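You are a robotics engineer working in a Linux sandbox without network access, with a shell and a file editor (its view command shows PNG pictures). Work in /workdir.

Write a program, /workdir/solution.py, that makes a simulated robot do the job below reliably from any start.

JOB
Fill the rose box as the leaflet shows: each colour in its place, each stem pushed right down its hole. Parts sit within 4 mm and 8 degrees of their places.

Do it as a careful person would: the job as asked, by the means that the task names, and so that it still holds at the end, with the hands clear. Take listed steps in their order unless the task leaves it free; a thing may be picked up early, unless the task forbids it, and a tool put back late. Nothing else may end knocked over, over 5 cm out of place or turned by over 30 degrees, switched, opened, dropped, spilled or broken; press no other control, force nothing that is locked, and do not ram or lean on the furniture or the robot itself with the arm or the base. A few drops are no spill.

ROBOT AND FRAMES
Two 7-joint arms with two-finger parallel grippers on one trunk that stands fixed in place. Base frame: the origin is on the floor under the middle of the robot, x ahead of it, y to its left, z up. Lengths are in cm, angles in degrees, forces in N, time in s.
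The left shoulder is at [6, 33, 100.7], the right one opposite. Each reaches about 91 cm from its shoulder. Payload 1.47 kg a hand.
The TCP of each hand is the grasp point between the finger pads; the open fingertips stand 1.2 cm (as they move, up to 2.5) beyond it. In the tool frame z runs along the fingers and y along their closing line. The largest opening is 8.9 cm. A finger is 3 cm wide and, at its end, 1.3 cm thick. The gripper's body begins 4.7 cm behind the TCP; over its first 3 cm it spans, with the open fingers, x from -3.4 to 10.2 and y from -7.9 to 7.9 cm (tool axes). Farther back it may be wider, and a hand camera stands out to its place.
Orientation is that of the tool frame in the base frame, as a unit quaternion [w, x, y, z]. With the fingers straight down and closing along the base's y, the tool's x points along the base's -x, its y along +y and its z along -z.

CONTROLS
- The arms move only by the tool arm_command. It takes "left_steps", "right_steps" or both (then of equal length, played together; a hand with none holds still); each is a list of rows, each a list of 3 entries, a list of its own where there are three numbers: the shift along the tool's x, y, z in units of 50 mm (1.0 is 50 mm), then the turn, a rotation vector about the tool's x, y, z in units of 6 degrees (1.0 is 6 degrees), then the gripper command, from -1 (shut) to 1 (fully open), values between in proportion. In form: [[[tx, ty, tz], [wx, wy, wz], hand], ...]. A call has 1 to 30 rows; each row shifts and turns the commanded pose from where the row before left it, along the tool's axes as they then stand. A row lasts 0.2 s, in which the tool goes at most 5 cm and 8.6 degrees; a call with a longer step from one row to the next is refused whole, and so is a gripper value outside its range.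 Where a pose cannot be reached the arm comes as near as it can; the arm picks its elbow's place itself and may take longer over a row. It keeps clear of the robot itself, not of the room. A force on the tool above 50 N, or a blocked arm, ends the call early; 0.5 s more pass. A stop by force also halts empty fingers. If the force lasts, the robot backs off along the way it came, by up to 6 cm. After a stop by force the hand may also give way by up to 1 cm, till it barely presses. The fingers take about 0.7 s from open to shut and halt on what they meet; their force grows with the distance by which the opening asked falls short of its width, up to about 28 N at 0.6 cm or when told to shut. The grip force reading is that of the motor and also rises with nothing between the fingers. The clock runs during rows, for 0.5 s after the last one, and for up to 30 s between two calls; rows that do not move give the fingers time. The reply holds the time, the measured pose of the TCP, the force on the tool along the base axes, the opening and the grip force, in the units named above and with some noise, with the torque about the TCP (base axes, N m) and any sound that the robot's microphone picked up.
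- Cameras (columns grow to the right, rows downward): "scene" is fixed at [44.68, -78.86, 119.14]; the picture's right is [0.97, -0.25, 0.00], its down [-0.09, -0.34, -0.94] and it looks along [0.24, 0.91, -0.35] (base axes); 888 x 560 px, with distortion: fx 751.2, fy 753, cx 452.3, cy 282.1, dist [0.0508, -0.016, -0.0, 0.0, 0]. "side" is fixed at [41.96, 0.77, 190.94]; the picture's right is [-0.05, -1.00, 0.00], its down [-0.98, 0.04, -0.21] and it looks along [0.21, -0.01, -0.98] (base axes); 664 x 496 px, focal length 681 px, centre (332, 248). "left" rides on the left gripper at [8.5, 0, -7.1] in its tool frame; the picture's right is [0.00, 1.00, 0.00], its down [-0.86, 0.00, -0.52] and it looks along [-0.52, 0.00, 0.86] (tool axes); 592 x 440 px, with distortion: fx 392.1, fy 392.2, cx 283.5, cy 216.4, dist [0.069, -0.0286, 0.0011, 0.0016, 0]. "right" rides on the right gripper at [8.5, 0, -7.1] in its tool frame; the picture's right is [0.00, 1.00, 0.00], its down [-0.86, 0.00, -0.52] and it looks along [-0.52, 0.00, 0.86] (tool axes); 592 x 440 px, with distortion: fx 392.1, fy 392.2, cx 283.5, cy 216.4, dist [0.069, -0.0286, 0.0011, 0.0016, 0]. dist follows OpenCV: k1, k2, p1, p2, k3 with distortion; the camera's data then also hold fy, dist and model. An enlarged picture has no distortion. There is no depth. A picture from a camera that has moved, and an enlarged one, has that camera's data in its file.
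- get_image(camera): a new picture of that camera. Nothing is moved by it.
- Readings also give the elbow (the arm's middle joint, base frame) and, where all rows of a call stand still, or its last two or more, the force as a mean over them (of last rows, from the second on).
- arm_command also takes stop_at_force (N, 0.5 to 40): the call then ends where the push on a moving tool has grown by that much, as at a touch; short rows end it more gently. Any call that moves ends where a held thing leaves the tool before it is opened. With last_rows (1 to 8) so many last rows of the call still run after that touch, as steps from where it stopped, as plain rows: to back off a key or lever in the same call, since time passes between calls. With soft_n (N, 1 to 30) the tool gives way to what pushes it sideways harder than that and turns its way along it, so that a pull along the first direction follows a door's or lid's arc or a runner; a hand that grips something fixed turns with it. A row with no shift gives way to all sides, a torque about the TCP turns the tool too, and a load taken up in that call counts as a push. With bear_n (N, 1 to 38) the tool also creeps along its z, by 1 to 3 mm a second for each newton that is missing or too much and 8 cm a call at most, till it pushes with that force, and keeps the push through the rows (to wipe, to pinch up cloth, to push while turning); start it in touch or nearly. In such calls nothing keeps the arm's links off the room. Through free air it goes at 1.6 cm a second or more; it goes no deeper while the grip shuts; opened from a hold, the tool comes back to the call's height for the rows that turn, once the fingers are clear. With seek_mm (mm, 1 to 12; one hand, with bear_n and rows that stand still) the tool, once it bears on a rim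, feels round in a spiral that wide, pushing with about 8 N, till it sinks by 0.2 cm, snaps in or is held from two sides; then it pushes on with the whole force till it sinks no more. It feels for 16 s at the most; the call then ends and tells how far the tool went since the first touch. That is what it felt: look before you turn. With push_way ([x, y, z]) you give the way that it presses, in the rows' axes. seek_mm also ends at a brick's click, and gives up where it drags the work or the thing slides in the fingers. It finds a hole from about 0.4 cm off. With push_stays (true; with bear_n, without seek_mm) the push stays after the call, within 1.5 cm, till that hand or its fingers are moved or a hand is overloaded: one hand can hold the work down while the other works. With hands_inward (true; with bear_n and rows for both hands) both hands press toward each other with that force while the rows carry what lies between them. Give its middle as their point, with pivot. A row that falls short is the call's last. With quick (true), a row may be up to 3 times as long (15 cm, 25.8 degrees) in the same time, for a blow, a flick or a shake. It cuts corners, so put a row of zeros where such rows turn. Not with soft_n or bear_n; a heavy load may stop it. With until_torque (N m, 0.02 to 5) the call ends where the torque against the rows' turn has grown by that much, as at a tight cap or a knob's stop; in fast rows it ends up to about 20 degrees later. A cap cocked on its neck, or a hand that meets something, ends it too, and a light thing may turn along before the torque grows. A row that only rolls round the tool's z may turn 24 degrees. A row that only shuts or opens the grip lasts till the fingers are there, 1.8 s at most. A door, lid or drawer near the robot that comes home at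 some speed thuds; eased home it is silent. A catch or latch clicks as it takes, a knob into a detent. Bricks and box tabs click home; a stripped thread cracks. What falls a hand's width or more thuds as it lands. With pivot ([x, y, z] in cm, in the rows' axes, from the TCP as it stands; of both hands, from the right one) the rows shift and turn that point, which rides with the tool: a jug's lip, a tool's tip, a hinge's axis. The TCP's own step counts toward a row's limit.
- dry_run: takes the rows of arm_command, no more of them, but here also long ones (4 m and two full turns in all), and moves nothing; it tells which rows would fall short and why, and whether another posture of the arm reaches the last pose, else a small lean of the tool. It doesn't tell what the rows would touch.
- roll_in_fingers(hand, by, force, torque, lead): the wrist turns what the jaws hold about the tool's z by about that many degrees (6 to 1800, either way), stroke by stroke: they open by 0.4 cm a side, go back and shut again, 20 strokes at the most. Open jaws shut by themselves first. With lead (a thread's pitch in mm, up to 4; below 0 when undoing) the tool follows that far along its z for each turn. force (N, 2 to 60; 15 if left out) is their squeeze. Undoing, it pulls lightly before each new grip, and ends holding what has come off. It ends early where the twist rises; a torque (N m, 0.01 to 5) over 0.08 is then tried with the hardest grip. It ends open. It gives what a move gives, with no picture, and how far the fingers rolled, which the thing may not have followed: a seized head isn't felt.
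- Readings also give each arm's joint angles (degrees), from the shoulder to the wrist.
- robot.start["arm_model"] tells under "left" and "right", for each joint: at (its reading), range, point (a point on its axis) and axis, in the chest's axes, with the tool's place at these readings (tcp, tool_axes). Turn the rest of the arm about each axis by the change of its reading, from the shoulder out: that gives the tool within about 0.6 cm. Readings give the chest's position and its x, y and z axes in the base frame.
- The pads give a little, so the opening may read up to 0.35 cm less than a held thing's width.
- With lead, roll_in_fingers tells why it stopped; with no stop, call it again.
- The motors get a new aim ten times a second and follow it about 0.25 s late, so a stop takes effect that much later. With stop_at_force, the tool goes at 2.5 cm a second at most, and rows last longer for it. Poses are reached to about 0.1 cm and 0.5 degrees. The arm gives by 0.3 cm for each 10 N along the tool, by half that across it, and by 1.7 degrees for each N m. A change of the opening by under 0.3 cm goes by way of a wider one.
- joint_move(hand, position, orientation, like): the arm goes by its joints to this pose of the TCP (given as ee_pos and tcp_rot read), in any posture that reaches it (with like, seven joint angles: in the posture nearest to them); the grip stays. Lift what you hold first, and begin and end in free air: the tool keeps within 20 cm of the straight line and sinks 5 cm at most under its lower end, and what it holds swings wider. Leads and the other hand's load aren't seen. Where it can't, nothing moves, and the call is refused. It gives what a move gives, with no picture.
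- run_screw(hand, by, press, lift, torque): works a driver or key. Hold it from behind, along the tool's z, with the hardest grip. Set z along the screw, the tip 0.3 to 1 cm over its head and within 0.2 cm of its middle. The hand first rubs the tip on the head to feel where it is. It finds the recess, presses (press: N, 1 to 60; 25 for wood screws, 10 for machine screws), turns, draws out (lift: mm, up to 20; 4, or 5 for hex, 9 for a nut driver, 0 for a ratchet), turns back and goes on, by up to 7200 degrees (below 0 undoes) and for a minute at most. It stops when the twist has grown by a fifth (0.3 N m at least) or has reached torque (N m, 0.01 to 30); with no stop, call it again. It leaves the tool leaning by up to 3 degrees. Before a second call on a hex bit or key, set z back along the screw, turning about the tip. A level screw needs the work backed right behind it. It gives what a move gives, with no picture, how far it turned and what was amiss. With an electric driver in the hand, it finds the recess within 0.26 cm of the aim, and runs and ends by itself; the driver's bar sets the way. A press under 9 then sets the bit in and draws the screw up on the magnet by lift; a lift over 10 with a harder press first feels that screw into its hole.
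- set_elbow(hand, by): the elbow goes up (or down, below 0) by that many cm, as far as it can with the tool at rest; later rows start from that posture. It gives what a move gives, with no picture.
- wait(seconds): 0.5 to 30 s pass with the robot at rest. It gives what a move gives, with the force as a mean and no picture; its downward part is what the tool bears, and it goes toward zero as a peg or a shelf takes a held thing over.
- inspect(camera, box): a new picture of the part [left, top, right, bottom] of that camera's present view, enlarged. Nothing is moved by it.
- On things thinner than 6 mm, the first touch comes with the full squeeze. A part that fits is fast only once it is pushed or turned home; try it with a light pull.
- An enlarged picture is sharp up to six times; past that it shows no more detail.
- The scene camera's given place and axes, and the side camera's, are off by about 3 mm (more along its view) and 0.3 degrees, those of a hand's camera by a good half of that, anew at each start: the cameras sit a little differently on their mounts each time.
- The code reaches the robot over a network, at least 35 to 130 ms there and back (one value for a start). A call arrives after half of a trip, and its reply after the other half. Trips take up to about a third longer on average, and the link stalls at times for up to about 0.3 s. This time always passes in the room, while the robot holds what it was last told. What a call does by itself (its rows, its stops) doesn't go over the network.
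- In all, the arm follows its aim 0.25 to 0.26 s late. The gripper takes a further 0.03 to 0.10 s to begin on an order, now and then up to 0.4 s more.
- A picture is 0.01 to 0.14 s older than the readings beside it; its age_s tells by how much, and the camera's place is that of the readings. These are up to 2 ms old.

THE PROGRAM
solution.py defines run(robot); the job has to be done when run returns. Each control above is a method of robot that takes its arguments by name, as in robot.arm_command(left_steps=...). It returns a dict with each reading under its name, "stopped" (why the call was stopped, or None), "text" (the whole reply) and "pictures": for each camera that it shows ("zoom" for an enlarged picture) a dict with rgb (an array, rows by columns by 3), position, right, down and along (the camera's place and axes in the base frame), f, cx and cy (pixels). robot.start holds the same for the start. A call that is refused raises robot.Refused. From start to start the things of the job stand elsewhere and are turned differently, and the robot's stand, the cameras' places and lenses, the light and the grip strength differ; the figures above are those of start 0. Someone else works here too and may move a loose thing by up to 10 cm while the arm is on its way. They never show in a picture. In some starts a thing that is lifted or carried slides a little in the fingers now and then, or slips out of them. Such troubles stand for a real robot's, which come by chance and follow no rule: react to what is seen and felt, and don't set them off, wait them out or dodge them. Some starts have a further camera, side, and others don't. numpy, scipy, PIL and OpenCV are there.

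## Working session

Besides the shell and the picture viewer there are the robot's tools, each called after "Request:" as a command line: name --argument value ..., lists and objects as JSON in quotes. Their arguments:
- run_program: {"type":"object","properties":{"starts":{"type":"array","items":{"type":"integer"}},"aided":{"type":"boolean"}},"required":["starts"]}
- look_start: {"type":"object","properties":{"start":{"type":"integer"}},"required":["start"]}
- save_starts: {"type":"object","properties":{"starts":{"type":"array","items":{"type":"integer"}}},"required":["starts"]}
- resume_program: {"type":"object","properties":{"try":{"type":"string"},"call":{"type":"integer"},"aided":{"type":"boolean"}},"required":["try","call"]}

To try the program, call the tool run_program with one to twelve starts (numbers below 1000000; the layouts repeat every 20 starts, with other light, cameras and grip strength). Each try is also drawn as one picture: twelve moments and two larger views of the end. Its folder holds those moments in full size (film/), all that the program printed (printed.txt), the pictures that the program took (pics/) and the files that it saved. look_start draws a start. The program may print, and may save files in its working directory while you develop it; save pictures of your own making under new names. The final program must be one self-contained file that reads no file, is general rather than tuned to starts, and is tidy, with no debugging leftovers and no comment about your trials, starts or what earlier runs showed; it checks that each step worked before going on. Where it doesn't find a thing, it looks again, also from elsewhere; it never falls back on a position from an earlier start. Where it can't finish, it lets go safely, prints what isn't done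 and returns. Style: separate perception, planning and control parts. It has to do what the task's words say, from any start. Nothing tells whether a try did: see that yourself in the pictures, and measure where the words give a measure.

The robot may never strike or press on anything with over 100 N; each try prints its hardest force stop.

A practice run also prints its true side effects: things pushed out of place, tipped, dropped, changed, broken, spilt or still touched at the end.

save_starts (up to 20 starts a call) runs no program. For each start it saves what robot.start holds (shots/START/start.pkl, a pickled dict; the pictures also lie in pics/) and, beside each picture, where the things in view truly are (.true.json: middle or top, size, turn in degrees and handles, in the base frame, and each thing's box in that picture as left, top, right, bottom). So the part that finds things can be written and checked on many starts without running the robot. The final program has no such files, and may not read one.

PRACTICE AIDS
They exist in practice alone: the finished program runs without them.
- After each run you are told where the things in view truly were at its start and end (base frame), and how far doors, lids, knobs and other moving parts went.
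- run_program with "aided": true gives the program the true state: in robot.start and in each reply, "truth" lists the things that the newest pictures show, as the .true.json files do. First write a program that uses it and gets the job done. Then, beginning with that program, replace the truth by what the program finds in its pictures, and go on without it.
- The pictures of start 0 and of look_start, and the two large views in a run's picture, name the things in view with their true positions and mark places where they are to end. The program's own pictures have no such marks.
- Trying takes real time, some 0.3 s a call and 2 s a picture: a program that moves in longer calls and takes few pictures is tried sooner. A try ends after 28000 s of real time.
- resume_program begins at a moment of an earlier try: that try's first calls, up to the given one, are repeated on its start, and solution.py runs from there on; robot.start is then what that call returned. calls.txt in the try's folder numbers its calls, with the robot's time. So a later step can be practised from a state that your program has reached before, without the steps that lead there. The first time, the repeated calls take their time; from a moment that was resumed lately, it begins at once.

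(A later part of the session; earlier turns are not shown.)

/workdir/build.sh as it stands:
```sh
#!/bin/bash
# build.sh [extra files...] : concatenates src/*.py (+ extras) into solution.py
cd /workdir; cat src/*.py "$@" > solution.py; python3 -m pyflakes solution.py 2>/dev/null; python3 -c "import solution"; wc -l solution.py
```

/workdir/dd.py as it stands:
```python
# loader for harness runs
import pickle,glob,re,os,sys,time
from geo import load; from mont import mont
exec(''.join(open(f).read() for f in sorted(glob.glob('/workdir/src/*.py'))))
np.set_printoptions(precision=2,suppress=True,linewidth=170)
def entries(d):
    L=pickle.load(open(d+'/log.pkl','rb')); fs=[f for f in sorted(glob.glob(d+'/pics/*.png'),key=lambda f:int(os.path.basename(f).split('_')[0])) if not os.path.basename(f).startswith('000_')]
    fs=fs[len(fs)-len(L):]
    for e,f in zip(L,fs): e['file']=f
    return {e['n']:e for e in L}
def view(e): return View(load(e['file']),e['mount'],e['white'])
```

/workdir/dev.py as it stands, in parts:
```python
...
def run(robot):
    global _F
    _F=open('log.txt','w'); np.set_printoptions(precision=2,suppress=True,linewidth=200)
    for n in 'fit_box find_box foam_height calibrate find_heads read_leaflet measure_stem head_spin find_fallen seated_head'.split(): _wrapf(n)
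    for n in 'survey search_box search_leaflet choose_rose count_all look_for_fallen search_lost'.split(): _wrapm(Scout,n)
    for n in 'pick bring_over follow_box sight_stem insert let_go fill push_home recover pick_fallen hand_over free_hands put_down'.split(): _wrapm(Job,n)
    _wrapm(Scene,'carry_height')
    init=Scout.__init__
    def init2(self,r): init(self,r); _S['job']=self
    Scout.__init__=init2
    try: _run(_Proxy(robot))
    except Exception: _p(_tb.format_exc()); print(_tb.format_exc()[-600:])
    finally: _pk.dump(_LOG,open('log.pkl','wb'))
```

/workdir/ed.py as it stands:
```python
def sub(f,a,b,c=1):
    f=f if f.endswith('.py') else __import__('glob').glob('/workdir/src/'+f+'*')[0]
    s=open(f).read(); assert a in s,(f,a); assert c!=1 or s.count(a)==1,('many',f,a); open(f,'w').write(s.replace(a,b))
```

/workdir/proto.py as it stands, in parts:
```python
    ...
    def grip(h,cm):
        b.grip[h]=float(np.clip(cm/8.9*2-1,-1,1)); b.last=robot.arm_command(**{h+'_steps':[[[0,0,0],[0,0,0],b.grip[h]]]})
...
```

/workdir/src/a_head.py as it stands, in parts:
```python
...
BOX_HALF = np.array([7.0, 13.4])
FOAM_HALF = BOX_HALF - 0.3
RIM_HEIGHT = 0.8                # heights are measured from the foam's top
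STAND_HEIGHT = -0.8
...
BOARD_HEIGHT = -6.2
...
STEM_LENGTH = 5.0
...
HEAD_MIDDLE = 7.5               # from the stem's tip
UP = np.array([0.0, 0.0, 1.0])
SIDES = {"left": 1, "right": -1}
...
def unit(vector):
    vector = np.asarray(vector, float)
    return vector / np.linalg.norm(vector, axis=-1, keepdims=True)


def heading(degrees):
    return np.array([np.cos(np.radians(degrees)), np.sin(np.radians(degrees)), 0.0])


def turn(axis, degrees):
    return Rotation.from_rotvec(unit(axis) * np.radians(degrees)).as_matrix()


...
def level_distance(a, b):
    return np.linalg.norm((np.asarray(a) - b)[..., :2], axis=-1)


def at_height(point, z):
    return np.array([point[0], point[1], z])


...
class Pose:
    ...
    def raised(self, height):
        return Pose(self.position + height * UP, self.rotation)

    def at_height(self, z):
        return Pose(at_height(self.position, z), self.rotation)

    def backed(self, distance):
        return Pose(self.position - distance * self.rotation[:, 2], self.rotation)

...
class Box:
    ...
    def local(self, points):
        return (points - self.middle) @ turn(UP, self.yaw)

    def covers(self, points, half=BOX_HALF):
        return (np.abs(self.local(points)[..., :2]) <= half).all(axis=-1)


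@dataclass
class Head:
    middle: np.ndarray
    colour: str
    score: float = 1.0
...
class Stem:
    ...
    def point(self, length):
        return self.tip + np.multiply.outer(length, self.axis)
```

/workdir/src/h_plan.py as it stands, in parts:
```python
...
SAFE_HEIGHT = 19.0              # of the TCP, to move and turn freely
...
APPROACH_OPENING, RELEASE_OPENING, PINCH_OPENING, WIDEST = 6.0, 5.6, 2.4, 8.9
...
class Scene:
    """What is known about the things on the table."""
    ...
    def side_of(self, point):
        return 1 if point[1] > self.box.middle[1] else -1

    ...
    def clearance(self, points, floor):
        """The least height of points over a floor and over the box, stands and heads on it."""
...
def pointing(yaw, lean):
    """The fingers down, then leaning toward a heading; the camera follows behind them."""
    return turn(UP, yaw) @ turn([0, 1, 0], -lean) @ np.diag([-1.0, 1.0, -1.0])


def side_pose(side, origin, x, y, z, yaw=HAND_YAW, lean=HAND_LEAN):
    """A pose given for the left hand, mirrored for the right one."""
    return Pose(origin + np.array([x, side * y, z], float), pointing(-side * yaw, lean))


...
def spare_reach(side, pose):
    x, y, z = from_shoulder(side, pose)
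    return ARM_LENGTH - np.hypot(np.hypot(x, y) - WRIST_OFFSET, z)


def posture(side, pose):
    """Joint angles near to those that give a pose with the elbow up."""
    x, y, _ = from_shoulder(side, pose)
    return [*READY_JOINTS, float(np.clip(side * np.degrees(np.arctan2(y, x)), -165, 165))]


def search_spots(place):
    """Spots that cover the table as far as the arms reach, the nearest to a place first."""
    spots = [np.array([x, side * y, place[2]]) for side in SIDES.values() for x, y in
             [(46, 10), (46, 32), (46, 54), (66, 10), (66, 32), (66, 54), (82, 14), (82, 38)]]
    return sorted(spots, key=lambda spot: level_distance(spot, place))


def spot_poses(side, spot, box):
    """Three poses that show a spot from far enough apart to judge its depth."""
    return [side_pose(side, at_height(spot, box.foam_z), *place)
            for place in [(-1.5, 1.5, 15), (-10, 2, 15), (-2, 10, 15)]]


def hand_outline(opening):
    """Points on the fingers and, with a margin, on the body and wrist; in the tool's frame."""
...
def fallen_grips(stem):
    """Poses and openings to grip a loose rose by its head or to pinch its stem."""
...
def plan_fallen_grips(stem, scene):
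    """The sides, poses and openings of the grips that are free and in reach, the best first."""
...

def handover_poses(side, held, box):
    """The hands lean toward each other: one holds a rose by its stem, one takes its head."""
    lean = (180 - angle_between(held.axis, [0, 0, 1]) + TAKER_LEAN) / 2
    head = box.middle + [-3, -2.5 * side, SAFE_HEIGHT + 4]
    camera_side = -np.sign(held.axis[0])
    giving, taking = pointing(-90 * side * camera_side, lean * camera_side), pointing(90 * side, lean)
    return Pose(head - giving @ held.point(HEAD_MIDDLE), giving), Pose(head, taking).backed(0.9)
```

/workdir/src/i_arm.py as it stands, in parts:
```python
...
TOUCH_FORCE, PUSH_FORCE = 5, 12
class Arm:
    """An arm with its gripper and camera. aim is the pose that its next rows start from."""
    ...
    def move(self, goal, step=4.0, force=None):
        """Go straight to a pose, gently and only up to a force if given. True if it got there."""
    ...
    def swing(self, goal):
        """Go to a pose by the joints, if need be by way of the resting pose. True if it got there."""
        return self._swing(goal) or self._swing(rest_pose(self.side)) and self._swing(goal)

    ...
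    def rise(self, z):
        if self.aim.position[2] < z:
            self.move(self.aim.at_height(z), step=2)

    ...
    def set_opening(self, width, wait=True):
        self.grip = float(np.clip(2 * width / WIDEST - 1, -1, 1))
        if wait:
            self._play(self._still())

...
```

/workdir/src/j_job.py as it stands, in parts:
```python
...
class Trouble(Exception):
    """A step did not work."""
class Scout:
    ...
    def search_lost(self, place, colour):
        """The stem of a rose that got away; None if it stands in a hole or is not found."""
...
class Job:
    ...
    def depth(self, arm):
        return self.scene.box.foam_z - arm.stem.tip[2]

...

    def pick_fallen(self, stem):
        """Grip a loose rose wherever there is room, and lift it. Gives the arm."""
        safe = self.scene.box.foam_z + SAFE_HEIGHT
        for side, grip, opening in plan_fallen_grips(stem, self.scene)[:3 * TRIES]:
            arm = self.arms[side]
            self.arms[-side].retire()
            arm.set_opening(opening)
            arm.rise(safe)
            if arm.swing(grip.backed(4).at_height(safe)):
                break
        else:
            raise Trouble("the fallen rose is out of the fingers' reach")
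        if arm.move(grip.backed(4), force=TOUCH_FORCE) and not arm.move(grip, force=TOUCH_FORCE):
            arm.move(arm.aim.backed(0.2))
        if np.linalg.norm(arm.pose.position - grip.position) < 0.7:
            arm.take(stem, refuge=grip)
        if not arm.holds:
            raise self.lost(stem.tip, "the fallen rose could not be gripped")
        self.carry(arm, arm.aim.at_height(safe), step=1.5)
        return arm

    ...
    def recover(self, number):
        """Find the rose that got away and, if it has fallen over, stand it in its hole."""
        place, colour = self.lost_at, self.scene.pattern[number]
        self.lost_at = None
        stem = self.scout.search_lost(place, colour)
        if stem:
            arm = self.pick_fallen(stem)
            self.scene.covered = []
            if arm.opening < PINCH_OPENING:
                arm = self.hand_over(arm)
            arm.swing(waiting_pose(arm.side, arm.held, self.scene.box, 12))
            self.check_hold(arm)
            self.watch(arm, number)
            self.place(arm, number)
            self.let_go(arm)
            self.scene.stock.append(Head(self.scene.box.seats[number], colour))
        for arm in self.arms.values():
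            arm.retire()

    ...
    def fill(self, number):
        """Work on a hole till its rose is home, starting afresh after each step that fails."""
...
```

Request:
run_program --starts '[100,101,102,103,104,105,106,107,108,109,110,111]'

```text
start 100: the program ran to its end; ended at 243 s after 194 calls; force stops 0; side effects: none; picture: runs/018_start100/film.png
truly, at the start (base frame, cm): rose box middle [66.6, -0.2, 78.3], turned -92.0 degrees; red rose middle [61.5, -27.5, 79.7], turned -92.0 degrees; pink rose middle [63.3, 20.0, 79.7], turned -92.0 degrees; white rose middle [71.3, 19.7, 79.7], turned -92.0 degrees; pink rose middle [69.8, -20.3, 79.7], turned -92.0 degrees; pink rose middle [71.6, 27.2, 79.7], turned -92.0 degrees; white rose middle [61.8, -20.0, 79.7], turned -92.0 degrees; pink rose middle [69.5, -27.8, 79.7], turned -92.0 degrees; red rose middle [63.6, 27.5, 79.7], turned -92.0 degrees; flower stand middle [67.5, 23.6, 77.5], turned -92.0 degrees; rose box project board middle [66.6, -0.2, 74.4], turned -92.0 degrees
truly, at the end (base frame, cm): rose box middle [66.6, -0.2, 78.3], turned -92.0 degrees; red rose middle [63.0, -9.6, 80.5], turned -92.0 degrees; pink rose middle [69.9, 2.9, 80.5], turned -92.0 degrees; white rose middle [63.5, 3.2, 80.5], turned -92.0 degrees; pink rose middle [69.5, -9.9, 80.5], turned -92.0 degrees; pink rose middle [63.7, 9.5, 80.5], turned -92.0 degrees; white rose middle [69.7, -3.4, 80.5], turned -92.0 degrees; pink rose middle [63.2, -3.2, 80.5], turned -92.0 degrees; red rose middle [70.2, 9.3, 80.5], turned -92.0 degrees; flower stand middle [65.7, -23.9, 77.5], turned -92.0 degrees; flower stand middle [67.5, 23.6, 77.5], turned -92.0 degrees; rose box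 project board middle [66.6, -0.2, 74.4], turned -92.0 degrees
The box is filled.

start 101: the program ran to its end; ended at 249 s after 198 calls; force stops 0; side effects: none; picture: runs/018_start101/film.png
truly, at the start (base frame, cm): rose box middle [69.5, 0.4, 78.3], turned -90.0 degrees; red rose middle [65.4, -27.1, 79.7], turned -90.0 degrees; pink rose middle [65.7, 20.4, 79.7], turned -90.0 degrees; white rose middle [73.7, 20.3, 79.7], turned -90.0 degrees; pink rose middle [73.4, -19.7, 79.7], turned -90.0 degrees; pink rose middle [73.7, 27.8, 79.7], turned -90.0 degrees; white rose middle [65.4, -19.6, 79.7], turned -90.0 degrees; pink rose middle [73.4, -27.2, 79.7], turned -90.0 degrees; red rose middle [65.7, 27.9, 79.7], turned -90.0 degrees; flower stand middle [69.7, 24.1, 77.5], turned -90.0 degrees; rose box project board middle [69.5, 0.4, 74.4], turned -90.0 degrees
truly, at the end (base frame, cm): rose box middle [69.6, 0.4, 78.3], turned -90.0 degrees; red rose middle [66.3, -9.2, 80.5], turned -90.0 degrees; pink rose middle [72.8, 3.6, 80.5], turned -90.0 degrees; white rose middle [66.4, 3.6, 80.5], turned -90.0 degrees; pink rose middle [72.8, -9.3, 80.5], turned -91.0 degrees; pink rose middle [66.4, 10.0, 80.5], turned -91.0 degrees; white rose middle [72.8, -2.9, 80.5], turned -90.0 degrees; pink rose middle [66.3, -2.7, 80.5], turned -90.0 degrees; red rose middle [72.9, 10.0, 80.5], turned -90.0 degrees; flower stand middle [69.3, -23.3, 77.5], turned -90.0 degrees; flower stand middle [69.7, 24.1, 77.5], turned -91.0 degrees
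The box is filled.

start 102: the program ran to its end; ended at 239 s after 200 calls; force stops 0; side effects: none; picture: runs/018_start102/film.png
truly, at the start (base frame, cm): rose box middle [66.6, 0.0, 78.3], turned -89.0 degrees; red rose middle [63.1, -27.6, 79.7], turned -89.0 degrees; pink rose middle [62.2, 19.9, 79.7], turned -89.0 degrees; white rose middle [70.2, 20.1, 79.7], turned -89.0 degrees; pink rose middle [71.0, -19.9, 79.7], turned -89.0 degrees; pink rose middle [70.0, 27.6, 79.7], turned -89.0 degrees; white rose middle [63.0, -20.1, 79.7], turned -89.0 degrees; pink rose middle [71.1, -27.4, 79.7], turned -89.0 degrees; red rose middle [62.0, 27.4, 79.7], turned -89.0 degrees
truly, at the end (base frame, cm): rose box middle [66.6, 0.0, 78.3], turned -89.0 degrees; red rose middle [63.6, -9.7, 80.5], turned -89.0 degrees; pink rose middle [69.8, 3.3, 80.5], turned -89.0 degrees; white rose middle [63.4, 3.1, 80.5], turned -89.0 degrees; pink rose middle [70.1, -9.6, 80.5], turned -90.0 degrees; pink rose middle [63.2, 9.5, 80.5], turned -89.0 degrees; white rose middle [70.0, -3.2, 80.5], turned -89.0 degrees; pink rose middle [63.5, -3.2, 80.5], turned -89.0 degrees; red rose middle [69.7, 9.7, 80.5], turned -89.0 degrees; flower stand middle [66.1, 23.7, 77.5], turned -89.0 degrees; flower stand middle [67.1, -23.8, 77.5], turned -88.0 degrees; rose box project board middle [66.6, 0.0, 74.4], turned -89.0 degrees
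The box is filled.

start 103: the program ran to its end; ended at 257 s after 223 calls; force stops 0; side effects: none; picture: runs/018_start103/film.png
truly, at the start (base frame, cm): rose box middle [65.7, 0.1, 78.3], turned -90.0 degrees; red rose middle [61.9, -27.4, 79.7], turned -90.0 degrees; pink rose middle [61.6, 20.1, 79.7], turned -90.0 degrees; white rose middle [69.6, 20.2, 79.7], turned -90.0 degrees; pink rose middle [69.8, -19.8, 79.7], turned -90.0 degrees; pink rose middle [69.6, 27.7, 79.7], turned -90.0 degrees; white rose middle [61.8, -19.9, 79.7], turned -90.0 degrees; pink rose middle [69.9, -27.3, 79.7], turned -90.0 degrees; red rose middle [61.6, 27.6, 79.7], turned -90.0 degrees; flower stand middle [65.9, -23.6, 77.5], turned -90.0 degrees
truly, at the end (base frame, cm): rose box middle [65.7, 0.0, 78.3], turned -90.0 degrees; red rose middle [62.4, -9.6, 80.5], turned -90.0 degrees; pink rose middle [68.9, 3.2, 80.5], turned -94.0 degrees; white rose middle [62.5, 3.2, 80.5], turned -90.0 degrees; pink rose middle [68.8, -9.6, 80.5], turned -91.0 degrees; pink rose middle [62.6, 9.5, 80.5], turned -89.0 degrees; white rose middle [68.9, -3.2, 80.5], turned -93.0 degrees; pink rose middle [62.4, -3.2, 80.5], turned -90.0 degrees; red rose middle [69.0, 9.5, 80.5], turned -89.0 degrees; flower stand middle [65.6, 23.9, 77.5], turned -90.0 degrees; flower stand middle [65.9, -23.7, 77.5], turned -90.0 degrees; rose box project board middle [65.7, 0.1, 74.4], turned -90.0 degrees
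The box is filled.

start 104: the program ran to its end; ended at 227 s after 196 calls; force stops 0; side effects: none; picture: runs/018_start104/film.png
truly, at the start (base frame, cm): rose box middle [67.4, -1.1, 78.3], turned -90.0 degrees; red rose middle [63.3, -28.6, 79.7], turned -90.0 degrees; pink rose middle [63.5, 18.9, 79.7], turned -90.0 degrees; white rose middle [71.5, 18.9, 79.7], turned -90.0 degrees; pink rose middle [71.3, -21.1, 79.7], turned -90.0 degrees; pink rose middle [71.5, 26.4, 79.7], turned -90.0 degrees; white rose middle [63.3, -21.1, 79.7], turned -90.0 degrees; pink rose middle [71.3, -28.6, 79.7], turned -90.0 degrees; red rose middle [63.5, 26.4, 79.7], turned -90.0 degrees
truly, at the end (base frame, cm): rose box middle [67.5, -1.1, 78.3], turned -90.0 degrees; red rose middle [64.2, -10.7, 80.5], turned -91.0 degrees; pink rose middle [70.7, 2.0, 80.5], turned -90.0 degrees; white rose middle [64.2, 2.1, 80.5], turned -90.0 degrees; pink rose middle [70.6, -10.8, 80.5], turned -90.0 degrees; pink rose middle [64.3, 8.5, 80.5], turned -91.0 degrees; white rose middle [70.7, -4.3, 80.5], turned -91.0 degrees; pink rose middle [64.2, -4.3, 80.5], turned -91.0 degrees; red rose middle [70.8, 8.5, 80.5], turned -90.0 degrees; flower stand middle [67.3, -24.8, 77.5], turned -90.0 degrees; flower stand middle [67.5, 22.6, 77.5], turned -91.0 degrees; rose box project board middle [67.4, -1.1, 74.4], turned -90.0 degrees
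The box is filled.

start 105: the program ran to its end; ended at 235 s after 194 calls; force stops 0; side effects: none; picture: runs/018_start105/film.png
truly, at the start (base frame, cm): rose box middle [67.2, 0.2, 78.3], turned -90.0 degrees; red rose middle [63.1, -27.3, 79.7], turned -90.0 degrees; pink rose middle [63.4, 20.2, 79.7], turned -90.0 degrees; white rose middle [71.4, 20.2, 79.7], turned -90.0 degrees; pink rose middle [71.1, -19.8, 79.7], turned -90.0 degrees; pink rose middle [71.4, 27.7, 79.7], turned -90.0 degrees; white rose middle [63.1, -19.8, 79.7], turned -90.0 degrees; pink rose middle [71.1, -27.3, 79.7], turned -90.0 degrees; red rose middle [63.4, 27.7, 79.7], turned -90.0 degrees; flower stand middle [67.4, 23.9, 77.5], turned -90.0 degrees; rose box project board middle [67.2, 0.2, 74.4], turned -90.0 degrees
truly, at the end (base frame, cm): rose box middle [67.3, 0.2, 78.3], turned -90.0 degrees; red rose middle [64.1, -9.3, 80.5], turned -91.0 degrees; pink rose middle [70.6, 3.4, 80.5], turned -90.0 degrees; white rose middle [64.1, 3.4, 80.5], turned -90.0 degrees; pink rose middle [70.5, -9.4, 80.5], turned -90.0 degrees; pink rose middle [64.1, 9.8, 80.5], turned -90.0 degrees; white rose middle [70.5, -3.0, 80.5], turned -91.0 degrees; pink rose middle [64.1, -3.0, 80.5], turned -91.0 degrees; red rose middle [70.6, 9.8, 80.5], turned -90.0 degrees; flower stand middle [67.4, 23.9, 77.5], turned -90.0 degrees; flower stand middle [67.1, -23.6, 77.5], turned -90.0 degrees; rose box project board middle [67.3, 0.2, 74.4], turned -90.0 degrees
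The box is filled.

start 106: the program ran to its end; ended at 229 s after 195 calls; force stops 0; side effects: none; picture: runs/018_start106/film.png
truly, at the start (base frame, cm): rose box middle [64.8, 0.2, 78.3], turned -90.0 degrees; red rose middle [60.8, -27.3, 79.7], turned -90.0 degrees; pink rose middle [60.8, 20.2, 79.7], turned -90.0 degrees; white rose middle [68.8, 20.2, 79.7], turned -90.0 degrees; pink rose middle [68.8, -19.8, 79.7], turned -90.0 degrees; pink rose middle [68.8, 27.7, 79.7], turned -90.0 degrees; white rose middle [60.8, -19.8, 79.7], turned -90.0 degrees; pink rose middle [68.8, -27.3, 79.7], turned -90.0 degrees; red rose middle [60.8, 27.7, 79.7], turned -90.0 degrees; flower stand middle [64.8, 24.0, 77.5], turned -90.0 degrees
truly, at the end (base frame, cm): rose box middle [64.8, 0.2, 78.3], turned -90.0 degrees; red rose middle [61.6, -9.4, 80.5], turned -90.0 degrees; pink rose middle [68.1, 3.4, 80.5], turned -90.0 degrees; white rose middle [61.6, 3.4, 80.5], turned -90.0 degrees; pink rose middle [68.1, -9.4, 80.5], turned -90.0 degrees; pink rose middle [61.7, 9.8, 80.5], turned -90.0 degrees; white rose middle [68.1, -3.0, 80.5], turned -90.0 degrees; pink rose middle [61.6, -3.0, 80.5], turned -90.0 degrees; red rose middle [68.1, 9.8, 80.5], turned -90.0 degrees; flower stand middle [64.8, 23.9, 77.5], turned -90.0 degrees; flower stand middle [64.8, -23.5, 77.5], turned -90.0 degrees; rose box project board middle [64.8, 0.2, 74.4], turned -90.0 degrees
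The box is filled.

start 107: the program ran to its end; ended at 244 s after 195 calls; force stops 0; side effects: none; picture: runs/018_start107/film.png
truly, at the start (base frame, cm): rose box middle [67.9, -0.2, 78.3], turned -86.0 degrees; red rose middle [65.8, -27.9, 79.7], turned -86.0 degrees; pink rose middle [62.6, 19.5, 79.7], turned -86.0 degrees; white rose middle [70.6, 20.1, 79.7], turned -86.0 degrees; pink rose middle [73.3, -19.9, 79.7], turned -86.0 degrees; pink rose middle [70.1, 27.5, 79.7], turned -86.0 degrees; white rose middle [65.3, -20.4, 79.7], turned -86.0 degrees; pink rose middle [73.8, -27.3, 79.7], turned -86.0 degrees; red rose middle [62.1, 27.0, 79.7], turned -86.0 degrees; flower stand middle [66.3, 23.5, 77.5], turned -86.0 degrees
truly, at the end (base frame, cm): rose box middle [68.0, -0.2, 78.3], turned -86.0 degrees; red rose middle [65.5, -10.1, 80.5], turned -86.0 degrees; pink rose middle [71.0, 3.2, 80.5], turned -86.0 degrees; white rose middle [64.6, 2.7, 80.5], turned -86.0 degrees; pink rose middle [71.9, -9.6, 80.5], turned -86.0 degrees; pink rose middle [64.2, 9.2, 80.5], turned -86.0 degrees; white rose middle [71.5, -3.2, 80.5], turned -87.0 degrees; pink rose middle [65.1, -3.7, 80.5], turned -86.0 degrees; red rose middle [70.6, 9.6, 80.5], turned -86.0 degrees; flower stand middle [66.3, 23.5, 77.5], turned -86.0 degrees; flower stand middle [69.6, -23.9, 77.5], turned -86.0 degrees
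The box is filled.

start 108: the program ran to its end; ended at 241 s after 194 calls; force stops 0; side effects: none; picture: runs/018_start108/film.png
truly, at the start (base frame, cm): rose box middle [67.1, -0.6, 78.3], turned -92.0 degrees; red rose middle [62.1, -28.0, 79.7], turned -92.0 degrees; pink rose middle [63.7, 19.5, 79.7], turned -92.0 degrees; white rose middle [71.7, 19.2, 79.7], turned -92.0 degrees; pink rose middle [70.4, -20.7, 79.7], turned -92.0 degrees; pink rose middle [72.0, 26.7, 79.7], turned -92.0 degrees; white rose middle [62.4, -20.5, 79.7], turned -92.0 degrees; pink rose middle [70.1, -28.2, 79.7], turned -92.0 degrees; red rose middle [64.0, 27.0, 79.7], turned -92.0 degrees
truly, at the end (base frame, cm): rose box middle [67.1, -0.6, 78.3], turned -92.0 degrees; red rose middle [63.6, -10.1, 80.5], turned -92.0 degrees; pink rose middle [70.5, 2.5, 80.5], turned -91.0 degrees; white rose middle [64.0, 2.7, 80.5], turned -92.0 degrees; pink rose middle [70.0, -10.4, 80.5], turned -92.0 degrees; pink rose middle [64.2, 9.0, 80.5], turned -92.0 degrees; white rose middle [70.2, -3.9, 80.5], turned -92.0 degrees; pink rose middle [63.8, -3.7, 80.5], turned -93.0 degrees; red rose middle [70.7, 8.9, 80.5], turned -92.0 degrees; flower stand middle [66.3, -24.3, 77.5], turned -92.0 degrees; flower stand middle [67.9, 23.1, 77.5], turned -92.0 degrees; rose box project board middle [67.1, -0.6, 74.4], turned -92.0 degrees
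The box is filled.

start 109: the program ran to its end; ended at 243 s after 203 calls; force stops 0; side effects: none; picture: runs/018_start109/film.png
truly, at the start (base frame, cm): rose box middle [70.5, 0.1, 78.3], turned -94.0 degrees; red rose middle [64.8, -27.1, 79.7], turned -94.0 degrees; pink rose middle [67.8, 20.3, 79.7], turned -94.0 degrees; white rose middle [75.8, 19.8, 79.7], turned -94.0 degrees; pink rose middle [73.2, -20.2, 79.7], turned -94.0 degrees; pink rose middle [76.3, 27.2, 79.7], turned -94.0 degrees; white rose middle [65.2, -19.6, 79.7], turned -94.0 degrees; pink rose middle [72.7, -27.6, 79.7], turned -94.0 degrees; red rose middle [68.3, 27.8, 79.7], turned -94.0 degrees; flower stand middle [69.0, -23.6, 77.5], turned -94.0 degrees; flower stand middle [72.0, 23.8, 77.5], turned -94.0 degrees; rose box project board middle [70.5, 0.1, 74.4], turned -94.0 degrees
truly, at the end (base frame, cm): rose box middle [70.4, 0.1, 78.3], turned -94.0 degrees; red rose middle [66.6, -9.3, 80.5], turned -93.0 degrees; pink rose middle [73.9, 3.1, 80.5], turned -94.0 degrees; white rose middle [67.4, 3.4, 80.5], turned -90.0 degrees; pink rose middle [73.0, -9.7, 80.5], turned -93.0 degrees; pink rose middle [67.8, 9.8, 80.5], turned -94.0 degrees; white rose middle [73.4, -3.3, 80.5], turned -94.0 degrees; pink rose middle [67.0, -2.9, 80.5], turned -94.0 degrees; red rose middle [74.3, 9.5, 80.5], turned -90.0 degrees; flower stand middle [69.0, -23.6, 77.5], turned -93.0 degrees; flower stand middle [72.1, 23.8, 77.5], turned -94.0 degrees
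The box is filled.

start 110: the program ran to its end; ended at 243 s after 199 calls; force stops 0; side effects: none; picture: runs/018_start110/film.png
truly, at the start (base frame, cm): rose box middle [68.7, -0.4, 78.3], turned -94.0 degrees; red rose middle [62.7, -27.6, 79.7], turned -94.0 degrees; pink rose middle [66.2, 19.8, 79.7], turned -94.0 degrees; white rose middle [74.2, 19.2, 79.7], turned -94.0 degrees; pink rose middle [71.2, -20.7, 79.7], turned -94.0 degrees; pink rose middle [74.7, 26.7, 79.7], turned -94.0 degrees; white rose middle [63.2, -20.1, 79.7], turned -94.0 degrees; pink rose middle [70.6, -28.2, 79.7], turned -94.0 degrees; red rose middle [66.7, 27.3, 79.7], turned -94.0 degrees; flower stand middle [70.4, 23.3, 77.5], turned -94.0 degrees
truly, at the end (base frame, cm): rose box middle [68.6, -0.5, 78.3], turned -94.0 degrees; red rose middle [64.8, -9.8, 80.5], turned -93.0 degrees; pink rose middle [72.1, 2.5, 80.5], turned -95.0 degrees; white rose middle [65.6, 2.9, 80.5], turned -94.0 degrees; pink rose middle [71.2, -10.4, 80.5], turned -92.0 degrees; pink rose middle [66.1, 9.3, 80.5], turned -93.0 degrees; white rose middle [71.6, -3.9, 80.5], turned -95.0 degrees; pink rose middle [65.2, -3.4, 80.5], turned -94.0 degrees; red rose middle [72.5, 8.8, 80.5], turned -94.0 degrees; flower stand middle [66.9, -24.1, 77.5], turned -94.0 degrees; flower stand middle [70.5, 23.3, 77.5], turned -94.0 degrees
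The box is filled.

start 111: the program ran to its end; ended at 237 s after 198 calls; force stops 0; side effects: none; picture: runs/018_start111/film.png
truly, at the start (base frame, cm): rose box middle [69.6, 0.2, 78.3], turned -86.0 degrees; red rose middle [67.7, -27.5, 79.7], turned -86.0 degrees; pink rose middle [64.1, 19.8, 79.7], turned -86.0 degrees; white rose middle [72.1, 20.4, 79.7], turned -86.0 degrees; pink rose middle [75.1, -19.5, 79.7], turned -86.0 degrees; pink rose middle [71.5, 27.9, 79.7], turned -86.0 degrees; white rose middle [67.1, -20.1, 79.7], turned -86.0 degrees; pink rose middle [75.6, -26.9, 79.7], turned -86.0 degrees; red rose middle [63.5, 27.3, 79.7], turned -86.0 degrees; flower stand middle [67.8, 23.9, 77.5], turned -86.0 degrees
truly, at the end (base frame, cm): rose box middle [69.6, 0.2, 78.3], turned -86.0 degrees; red rose middle [67.2, -9.6, 80.5], turned -86.0 degrees; pink rose middle [72.6, 3.7, 80.5], turned -86.0 degrees; white rose middle [66.1, 3.2, 80.5], turned -86.0 degrees; pink rose middle [73.5, -9.1, 80.5], turned -86.0 degrees; pink rose middle [65.7, 9.5, 80.5], turned -86.0 degrees; white rose middle [73.0, -2.8, 80.5], turned -86.0 degrees; pink rose middle [66.6, -3.2, 80.5], turned -86.0 degrees; red rose middle [72.1, 10.0, 80.5], turned -86.0 degrees; flower stand middle [67.7, 23.8, 77.5], turned -86.0 degrees; flower stand middle [71.2, -23.4, 77.5], turned -86.0 degrees
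The box is filled.
```

```bash
cd /workdir && cat > summ2.py <<'E'
import sys,glob,re,numpy as np
for d in sorted(glob.glob('runs/%s_*'%sys.argv[1])):
    L=open(d+'/log.txt').read().split('\n')
    sc=[float(x) for l in L if '~ find_heads' in l for x in re.findall(r'white\[[^\]]*\]:(\d\.\d+)',l)]
    tilt=[tuple(map(float,re.search(r'\]\[\s*(-?[\d.]+)\s+(-?[\d.]+)\s*\]z',l).groups())) for l in L if '~ measure_stem' in l and 'None' not in l]
    spins=[int(l.split()[-1]) for l in L if '~ head_spin' in l]
    print(d[5:],'minwhite',min(sc),'stemNone',sum('~ measure_stem' in l and 'None' in l for l in L),'nstem',len(tilt),'maxtilt %.1f'%max(np.hypot(*t) for t in tilt),'spins',[s for s in spins if abs(s)>1],'insF',sum('< insert False' in l for l in L),'sightF',sum('< sight_stem False' in l for l in L),'homeF',sum('< push_home False' in l for l in L),'fitNone',sum('~ fit_box' in l and 'None' in l for l in L),'leaf',sum('~ read_leaflet' in l and 'None' not in l for l in L),'trouble',sum(l.startswith('<!') for l in L))
E
python3 summ2.py 018
```

```text
018_start100 minwhite 0.77 stemNone 0 nstem 8 maxtilt 1.4 spins [] insF 0 sightF 0 homeF 0 fitNone 2 leaf 3 trouble 0
018_start101 minwhite 0.83 stemNone 0 nstem 9 maxtilt 3.1 spins [] insF 0 sightF 0 homeF 0 fitNone 2 leaf 3 trouble 0
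018_start102 minwhite 0.78 stemNone 0 nstem 9 maxtilt 3.9 spins [-11, -10] insF 0 sightF 0 homeF 0 fitNone 2 leaf 2 trouble 0
018_start103 minwhite 0.76 stemNone 0 nstem 11 maxtilt 12.1 spins [-9] insF 1 sightF 0 homeF 1 fitNone 2 leaf 3 trouble 0
018_start104 minwhite 0.8 stemNone 0 nstem 8 maxtilt 2.9 spins [-7] insF 0 sightF 0 homeF 0 fitNone 2 leaf 2 trouble 0
018_start105 minwhite 0.86 stemNone 0 nstem 8 maxtilt 3.3 spins [] insF 0 sightF 0 homeF 0 fitNone 2 leaf 3 trouble 0
018_start106 minwhite 0.8 stemNone 0 nstem 8 maxtilt 2.9 spins [] insF 0 sightF 0 homeF 0 fitNone 2 leaf 3 trouble 0
018_start107 minwhite 0.82 stemNone 0 nstem 8 maxtilt 2.3 spins [-7] insF 0 sightF 0 homeF 0 fitNone 2 leaf 3 trouble 0
018_start108 minwhite 0.74 stemNone 0 nstem 8 maxtilt 1.9 spins [] insF 0 sightF 0 homeF 0 fitNone 2 leaf 2 trouble 0
018_start109 minwhite 0.82 stemNone 0 nstem 10 maxtilt 5.4 spins [2, 5, -10, 3] insF 0 sightF 0 homeF 0 fitNone 2 leaf 5 trouble 0
018_start110 minwhite 0.81 stemNone 0 nstem 9 maxtilt 4.8 spins [8, -8] insF 0 sightF 0 homeF 0 fitNone 2 leaf 5 trouble 0
018_start111 minwhite 0.81 stemNone 0 nstem 9 maxtilt 3.9 spins [] insF 0 sightF 0 homeF 0 fitNone 2 leaf 5 trouble 0
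```

```bash
cd /workdir && grep -n -B28 -A22 "< insert False" runs/018_start103/log.txt | cut -c1-170; grep -n -B8 -A30 "< push_home False" runs/018_start103/log.txt | cut -c1-170; grep -B12 "fit_box.*None" runs/018_start100/log.txt | grep -E "^>|None" | cut -c1-120
```

```text
104-< fill True
105-> fill [2]
106-> choose_rose [2]
107-< choose_rose white[ 61.85 -19.83  82.64]:0.95
108-> pick [white[ 61.85 -19.83  82.64]:0.95 2]
109-65 r arm_c 81.0 [61.69, -19.95, 93.46] F [-0.5, -0.4, 0.1] op 5.99 0.1 j 139.6 
110-66 l arm_c 82.7 [52.3, 7.55, 94.35] F [0.1, 0.4, -0.5] op 8.88 0.1 j 124.2 
111-   ~ find_heads [View#67] -> [white[ 61.73 -19.84  82.64]:0.97]
112-68 r arm_c 84.0 [61.63, -19.88, 89.04] F [-0.3, 0.1, 0.4] op 5.99 0.0 j 139.1 
113-69 r arm_c 86.5 [61.77, -19.83, 84.77] F [-0.4, 0.0, -0.3] op 5.99 0.0 j 138.8 
114-70 r arm_c 87.5 [61.68, -19.83, 84.3] F [-0.1, -0.2, -0.3] op 5.99 0.1 j 138.7 
115-71 r arm_c 89.0 [61.71, -19.83, 84.3] F [-1.2, 0.8, -0.2] op 4.47 27.5 j 138.5 
116-< pick right
117-> bring_over [right 2]
118-> carry_height [[ 61.68 -19.83  75.1 ] [68.91 -2.89 80.94]]
119-< carry_height 2.00
120-73 r arm_c 91.0 [61.63, -19.72, 92.12] F [-0.3, 0.5, 0.1] op 4.47 27.6 j 139.3 
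121-74 r arm_c 93.1 [69.04, -2.83, 92.24] F [-0.3, 0.9, 0.7] op 4.47 28.1 j 159.5 
122-> sight_stem [right 2]
123-   ~ fit_box [View#75] -> Box[65.74  0.21 80.94]/0.3
124-   ~ measure_stem [View#75] -> Stem[69.27 -3.06 83.13][-1.8  2.8]z1.00
125-   ~ fit_box [View#78] -> Box[65.74  0.22 80.94]/0.3
126-   ~ measure_stem [View#78] -> Stem[69.27 -3.06 83.02][-2.   2.8]z1.00
127-< sight_stem True
128-> insert [right 2]
129-81 r arm_c 96.0 [69.1, -3.21, 91.43] F [-0.1, -0.3, 0.1] op 4.47 27.8 j 157.2 
130-82 r arm_c 97.0 [69.15, -3.12, 90.93] F [-0.7, 0.9, 0.1] op 4.47 28.1 j 157.2 
131-83 r arm_c 98.7 [69.06, -3.04, 89.25] F [0.1, -0.1, 0.1] op 4.17 27.1 j 156.9 FORCE
132:< insert False
133-84 l arm_c 99.7 [51.32, 7.44, 95.32] F [-0.9, 0.0, -0.3] op 8.88 0.2 j 124.7 
134-> bring_over [right 2]
135-> carry_height [[69.03 -2.8  80.03] [68.95 -2.96 80.94]]
136-< carry_height 2.00
137-85 r arm_c 100.9 [69.01, -2.99, 92.27] F [0.0, -0.5, 0.6] op 4.17 26.5 j 157.3 
138-86 r arm_c 101.8 [69.02, -3.16, 92.2] F [0.2, 0.8, 0.5] op 4.17 27.0 j 157.2 
139-> sight_stem [right 2]
140-   ~ fit_box [View#87] -> Box[65.57  0.02 80.94]/-0.3
141-   ~ measure_stem [View#87] -> Stem[68.92 -3.03 81.99][-8.3 -8.8]z0.98
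142-90 r arm_c 104.7 [70.21, -2.03, 92.82] F [0.2, 0.1, -0.3] op 4.17 26.4 j 160.2 
143-   ~ fit_box [View#91] -> Box[65.56 -0.   80.94]/-0.3
144-   ~ measure_stem [View#91] -> Stem[68.7  -3.39 82.89][-0.5 -0.5]z1.00
145-< sight_stem True
146-> insert [right 2]
147-94 r arm_c 106.6 [70.22, -1.97, 91.98] F [-0.1, -0.2, -0.3] op 4.17 26.7 j 160.4 
148-95 r arm_c 107.6 [70.39, -1.84, 91.5] F [0.1, 0.0, -0.5] op 4.17 26.5 j 160.4 
149-96 r arm_c 109.6 [70.4, -1.76, 88.8] F [-0.5, 1.0, -0.3] op 4.12 25.9 j 160.5 
150-< insert True
151-> push_home [right 2]
152-97 r arm_c 111.7 [70.49, -1.76, 86.58] F [-1.1, -1.0, 0.7] op 4.12 26.0 j 160.3 FORCE
153-   ~ head_spin [View#72] -> 0
154-< push_home False
146-> insert [right 2]
147-94 r arm_c 106.6 [70.22, -1.97, 91.98] F [-0.1, -0.2, -0.3] op 4.17 26.7 j 160.4 
148-95 r arm_c 107.6 [70.39, -1.84, 91.5] F [0.1, 0.0, -0.5] op 4.17 26.5 j 160.4 
149-96 r arm_c 109.6 [70.4, -1.76, 88.8] F [-0.5, 1.0, -0.3] op 4.12 25.9 j 160.5 
150-< insert True
151-> push_home [right 2]
152-97 r arm_c 111.7 [70.49, -1.76, 86.58] F [-1.1, -1.0, 0.7] op 4.12 26.0 j 160.3 FORCE
153-   ~ head_spin [View#72] -> 0
154:< push_home False
155-> let_go [right]
156-99 r arm_c 112.8 [70.45, -1.78, 86.59] F [-0.6, -1.2, 2.0] op 5.57 0.2 j 160.3 
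157-100 r arm_c 114.1 [70.27, -1.79, 92.6] F [-0.7, -1.0, -0.6] op 5.57 0.1 j 160.1 
158-   ~ fit_box [View#101] -> Box[65.59  0.   80.94]/-0.3
159-   ~ find_heads [View#101] -> [white[68.87 -3.31 83.44]:0.91]
160-   ~ seated_head [View#101] -> white[68.77 -3.21 83.44]:1.00
161-> choose_rose [2]
162-< choose_rose white[68.77 -3.21 83.44]:1.00
163-> pick [white[68.77 -3.21 83.44]:1.00 2]
164-102 r arm_c 115.7 [68.77, -3.12, 94.14] F [-0.6, -0.2, 0.6] op 5.97 0.0 j 156.9 
165-103 l arm_c 116.7 [52.16, 7.11, 94.39] F [-0.3, 0.9, -1.0] op 8.88 0.1 j 125.3 
166-   ~ fit_box [View#104] -> Box[65.59  0.02 80.94]/-0.3
167-   ~ find_heads [View#104] -> [white[68.78 -3.21 83.44]:0.80]
168-   ~ seated_head [View#104] -> white[68.77 -3.2  83.44]:1.00
169-105 r arm_c 118.1 [68.79, -3.22, 89.66] F [-0.3, 0.2, 0.0] op 5.97 0.1 j 156.2 
170-106 r arm_c 120.7 [68.84, -3.26, 85.62] F [0.6, -0.1, 0.4] op 5.97 0.1 j 155.7 
171-107 r arm_c 121.6 [68.77, -3.19, 85.22] F [0.2, -1.2, -0.6] op 5.97 0.0 j 155.8 
172-108 r arm_c 123.1 [68.77, -3.19, 85.25] F [-0.3, 0.6, -0.1] op 4.46 28.1 j 155.8 
173-< pick right
174-> push_home [right 2]
175-109 r arm_c 124.6 [68.9, -3.02, 85.25] F [-0.9, -0.2, 1.9] op 4.46 27.9 j 155.5 FORCE
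176-   ~ head_spin [View#72] -> -9
177-111 r arm_c 125.8 [68.92, -3.03, 85.24] F [-0.6, -0.3, 2.2] op 4.46 27.7 j 145.5 
178-< push_home True
179-> let_go [right]
180-112 r arm_c 126.8 [68.92, -3.03, 85.11] F [0.3, 0.6, -0.8] op 5.55 0.0 j 145.5 
181-113 r arm_c 128.5 [69.01, -3.04, 94.02] F [0.3, -0.4, 0.4] op 5.55 0.1 j 146.6 
182-   ~ fit_box [View#114] -> Box[65.63  0.01 80.94]/-0.3
183-   ~ find_heads [View#114] -> [white[68.98 -3.08 83.44]:0.76]
184-   ~ seated_head [View#114] -> white[68.81 -3.21 83.44]:1.00
> insert [left 5]
> push_home [left 5]
> let_go [left]
   ~ fit_box [View#169] -> None
> insert [left 4]
> push_home [left 4]
> let_go [left]
   ~ fit_box [View#190] -> None
```

```bash
cd /workdir && python3 - <<'E'
from ed import sub
sub('a_','''    def covers(self, points, half=BOX_HALF):
        return (np.abs(self.local(points)[..., :2]) <= half).all(axis=-1)
''','''    def covers(self, points, half=BOX_HALF):
        return (np.abs(self.local(points)[..., :2]) <= half).all(axis=-1)

    def in_gap(self, point):
        """Whether a point lies low between an end of the box and the stand beside it."""
        x, y, z = self.local(point)
        return abs(x) < BOX_HALF[0] + 1 and 0 < abs(y) - BOX_HALF[1] < GAP and z < BOARD_HEIGHT + 3.5
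''')
sub('a_','''RIM_HEIGHT = 0.8 ''','''GAP = 4.8                       # between the box and a stand
RIM_HEIGHT = 0.8 ''')
sub('h_','''def search_spots(place):
    """Spots that cover the table as far as the arms reach, the nearest to a place first."""
    spots = [np.array([x, side * y, place[2]]) for side in SIDES.values() for x, y in
             [(46, 10), (46, 32), (46, 54), (66, 10), (66, 32), (66, 54), (82, 14), (82, 38)]]
    return sorted(spots, key=lambda spot: level_distance(spot, place))


def spot_poses(side, spot, box):
    """Three poses that show a spot from far enough apart to judge its depth."""
    return [side_pose(side, at_height(spot, box.foam_z), *place)
            for place in [(-1.5, 1.5, 15), (-10, 2, 15), (-2, 10, 15)]]
''','''def search_spots(place, box):
    """Spots that cover the table as far as the arms reach, the nearest to a place first."""
    gaps = [box.middle + [0, side * (BOX_HALF[1] + GAP / 2), BOARD_HEIGHT] for side in (1, -1)]
    spots = [np.array([x, side * y, box.foam_z]) for side in (1, -1) for x, y in
             [(46, 10), (46, 32), (46, 54), (66, 10), (66, 32), (66, 54), (82, 14), (82, 38)]]
    return sorted(gaps + spots, key=lambda spot: level_distance(spot, place))


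def spot_poses(side, spot, box):
    """Three poses that show a spot from far enough apart to judge its depth."""
    along_gap = [(-5, -9, 15, 40, 5), (-5, -2.5, 15, 40, 5), (-13, -6, 15, 40, 5)]
    oblique = [(-1.5, 1.5, 15), (-10, 2, 15), (-2, 10, 15)]
    return [side_pose(side, at_height(spot, box.foam_z), *place)
            for place in (along_gap if box.in_gap(spot) else oblique)]
''')
sub('h_','''def handover_poses(''','''def plan_push(stem, scene):
    """The shift along a gap that lets the fingers get at a rose in it, stem first if it can be."""
    shifts = np.outer([distance for distance in range(-20, 21, 2) if distance], heading(scene.box.yaw))
    shifts = sorted(shifts, key=lambda shift: np.linalg.norm(shift) + 0.5 * shift @ stem.axis)
    return next((shift for shift in shifts
                 if plan_fallen_grips(Stem(stem.tip + shift, stem.axis), scene)), None)


def push_pose(side, head, way, box):
    """The shut fingers stand in a gap behind a lying head, their tips just over its middle."""
    rotation = turn(heading(box.yaw + 90), -10) @ pointing(box.yaw - 90 * side, 0)
    return Pose(head - 4.5 * way + 0.7 * UP, rotation).backed(2.5)


def handover_poses(''')
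sub('j_','search_spots(place):','search_spots(place, self.scene.box):')
sub('j_','''    def pick_fallen(self, stem):''','''    def push_out(self, stem):
        """Slide a rose out of the gap beside the box. Gives where it should lie then."""
        box, head = self.scene.box, stem.point(HEAD_MIDDLE)
        arm, shift = self.arms[self.scene.side_of(head)], plan_push(stem, self.scene)
        if shift is None:
            raise Trouble("the fallen rose is stuck beside the box")
        start = push_pose(arm.side, head, unit(shift), box)
        safe = box.foam_z + SAFE_HEIGHT
        arm.set_opening(0)
        arm.rise(safe)
        if (arm.swing(start.at_height(safe)) and arm.move(start.raised(9))
                and arm.move(start, force=TOUCH_FORCE)):
            arm.move(Pose(start.position + shift + 3 * unit(shift), start.rotation), force=PUSH_OUT_FORCE)
            arm.move(Pose(arm.aim.position - unit(shift), start.rotation))
        arm.rise(safe)
        arm.set_opening(WIDEST)
        return stem.point(STEM_LENGTH / 2) + shift

    def pick_fallen(self, stem):''')
sub('j_','''        stem = self.scout.search_lost(place, colour)
        if stem:''','''        stem = self.scout.search_lost(place, colour)
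        if (stem and self.scene.box.in_gap(stem.point(HEAD_MIDDLE))
                and not plan_fallen_grips(stem, self.scene)):
            stem = self.scout.search_lost(self.push_out(stem), colour)
        if stem:''')
sub('j_','PUSH_OUT_FORCE','3')
sub('dev.py','recover pick_fallen','recover push_out pick_fallen')
sub('dev.py','find_fallen seated_head','find_fallen seated_head plan_push')
E
python3 - <<'E'
import os; os.chdir('/workdir')
from dd import *
for bx in (64.8,67.5,70.5):
  box=Box(np.array([bx,0,81.]),0); sc=Scene(box,box)
  sc.stand_holes=[box.middle+[x,y,0] for x in(-4,4) for y in (20,27.5,-20,-27.5)]
  sc.open_holes=[3,6,7,5,4]; sc.stock=[Head(box.middle+[x,y,1.7],'red') for x,y in[(4,-27.5),(-4,-27.5),(4,27.5),(4,20)]]
  for d in (1,-1):
    out=[]
    for hx in (-6,-3,0,3,6):
      ax=np.array([d*np.sin(np.radians(83)),0,np.cos(np.radians(83))]); head=box.middle+[hx,-15.8,-3.95]
      st=Stem(head-7.5*ax,ax); t=time.time()
      if plan_fallen_grips(st,sc): out.append('free'); continue
      s=plan_push(st,sc); out.append(None if s is None else (int(s[0]),'head at %.0f'%(head[0]+s[0]),'%.1fs'%(time.time()-t), round(spare_reach(-1,push_pose(-1,head,unit(s),box)),1)))
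    print(bx,d,out)
E
grep -n -A3 DROPPED runs/016_start9/log.txt | cut -c1-150| sed -n 6,10p; sed -n '312,322p' runs/016_start9/calls.txt | cut -c1-150
```

```text
64.8 1 ['free', (-2, 'head at 60', '3.0s', np.float64(14.2)), (-4, 'head at 61', '4.6s', np.float64(11.3)), (-8, 'head at 60', '9.1s', np.float64(8.4)), (-10, 'head at 61', '10.4s', np.float64(5.5))]
64.8 -1 [(-4, 'head at 55', '12.2s', np.float64(17.0)), (8, 'head at 70', '9.4s', np.float64(22.7)), (6, 'head at 71', '7.7s', np.float64(19.8)), (2, 'head at 70', '3.0s', np.float64(17.0)), 'free']
67.5 1 ['free', (-2, 'head at 62', '3.1s', np.float64(11.6)), (-4, 'head at 64', '4.4s', np.float64(8.7)), (-8, 'head at 62', '9.2s', np.float64(5.8)), (-10, 'head at 64', '10.9s', np.float64(2.9))]
67.5 -1 [(-4, 'head at 58', '13.0s', np.float64(14.4)), (8, 'head at 72', '9.8s', np.float64(20.1)), (8, 'head at 76', '9.3s', np.float64(17.3)), (2, 'head at 72', '3.1s', np.float64(14.4)), (2, 'head at 76', '3.3s', np.float64(11.6))]
70.5 1 ['free', (-2, 'head at 66', '3.3s', np.float64(8.7)), (-4, 'head at 66', '4.9s', np.float64(5.8)), (-8, 'head at 66', '9.6s', np.float64(2.9)), (-10, 'head at 66', '10.4s', np.float64(-0.0))]
70.5 -1 [(-4, 'head at 60', '13.0s', np.float64(11.6)), (-8, 'head at 60', '24.4s', np.float64(8.7)), (-10, 'head at 60', '25.2s', np.float64(5.8)), (-14, 'head at 60', '27.6s', np.float64(2.9)), (-16, 'head at 60', '27.6s', np.float64(-0.0))]
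486:DROPPED
487-314 r arm_c 467.7 [73.43, -9.91, 92.26] F [-0.9, 0.3, 0.6] op 0.0 22.6 j 155.7 
488-<! bring_over Trouble('the rose slipped out of the fingers')
489-> free_hands []
--
312 466.6 s arm_command
313 467.7 s arm_command
314 468.7 s arm_command
315 469.4 s arm_command
316 470.6 s arm_command
317 472.0 s arm_command
318 473.1 s arm_command
319 475.4 s joint_move
320 476.3 s arm_command
321 476.4 s get_image
322 477.8 s arm_command
```

```bash
cd /workdir && python3 - <<'E'
from ed import sub
sub('h_','''    for (grip, opening), side in product(fallen_grips(stem), SIDES.values()):
        outline = hand_outline(opening) @ grip.rotation.T
        room = min(scene.clearance(outline + grip.backed(way).position, floor) for way in (0, 2, 4))
        reach = min(spare_reach(side, pose) for pose in (grip, grip.at_height(z + SAFE_HEIGHT)))
        if room > -0.2 and reach > 0.5:
            merit = (min(room, 0.7) + min(reach, 6) / 10 - grip.rotation[2, 2]
                     + 0.3 * (opening == APPROACH_OPENING) - (abs(posture(side, grip)[6]) > 160) / 2)
            ranked.append((merit, side, grip, opening))
''','''    for grip, opening in fallen_grips(stem):
        outline = hand_outline(opening) @ grip.rotation.T
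        swept = np.concatenate([outline + grip.backed(way).position for way in (0, 2, 4)])
        room = scene.clearance(swept, floor)
        for side in SIDES.values():
            reach = min(spare_reach(side, grip), spare_reach(side, grip.at_height(z + SAFE_HEIGHT)))
            if room > -0.2 and reach > 0.5:
                merit = (min(room, 0.7) + min(reach, 6) / 10 - grip.rotation[2, 2]
                         + 0.3 * (opening == APPROACH_OPENING)
                         - 0.5 * (abs(posture(side, grip)[6]) > 160))
                ranked.append((merit, side, grip, opening))
''')
E
cat > x5.py <<'E'

def _run(robot):
    arms = {side: Arm(robot, hand) for hand, side in SIDES.items()}
    for a in arms.values(): a.set_opening(WIDEST)
    job=Job(arms)
    job.scene.open_holes=[3,6,7,5,4]
    job.scene.stand_holes=[job.scene.box.middle+turn(UP,job.scene.box.yaw)@[x,y,0] for x in(-4,4) for y in (20,27.5,-20,-27.5)]
    job.lost_at=np.array([73.43,-9.91,92.26])
    print(job.fill(3))
E
./build.sh dev.py x5.py
```

```text
1582 solution.py
```

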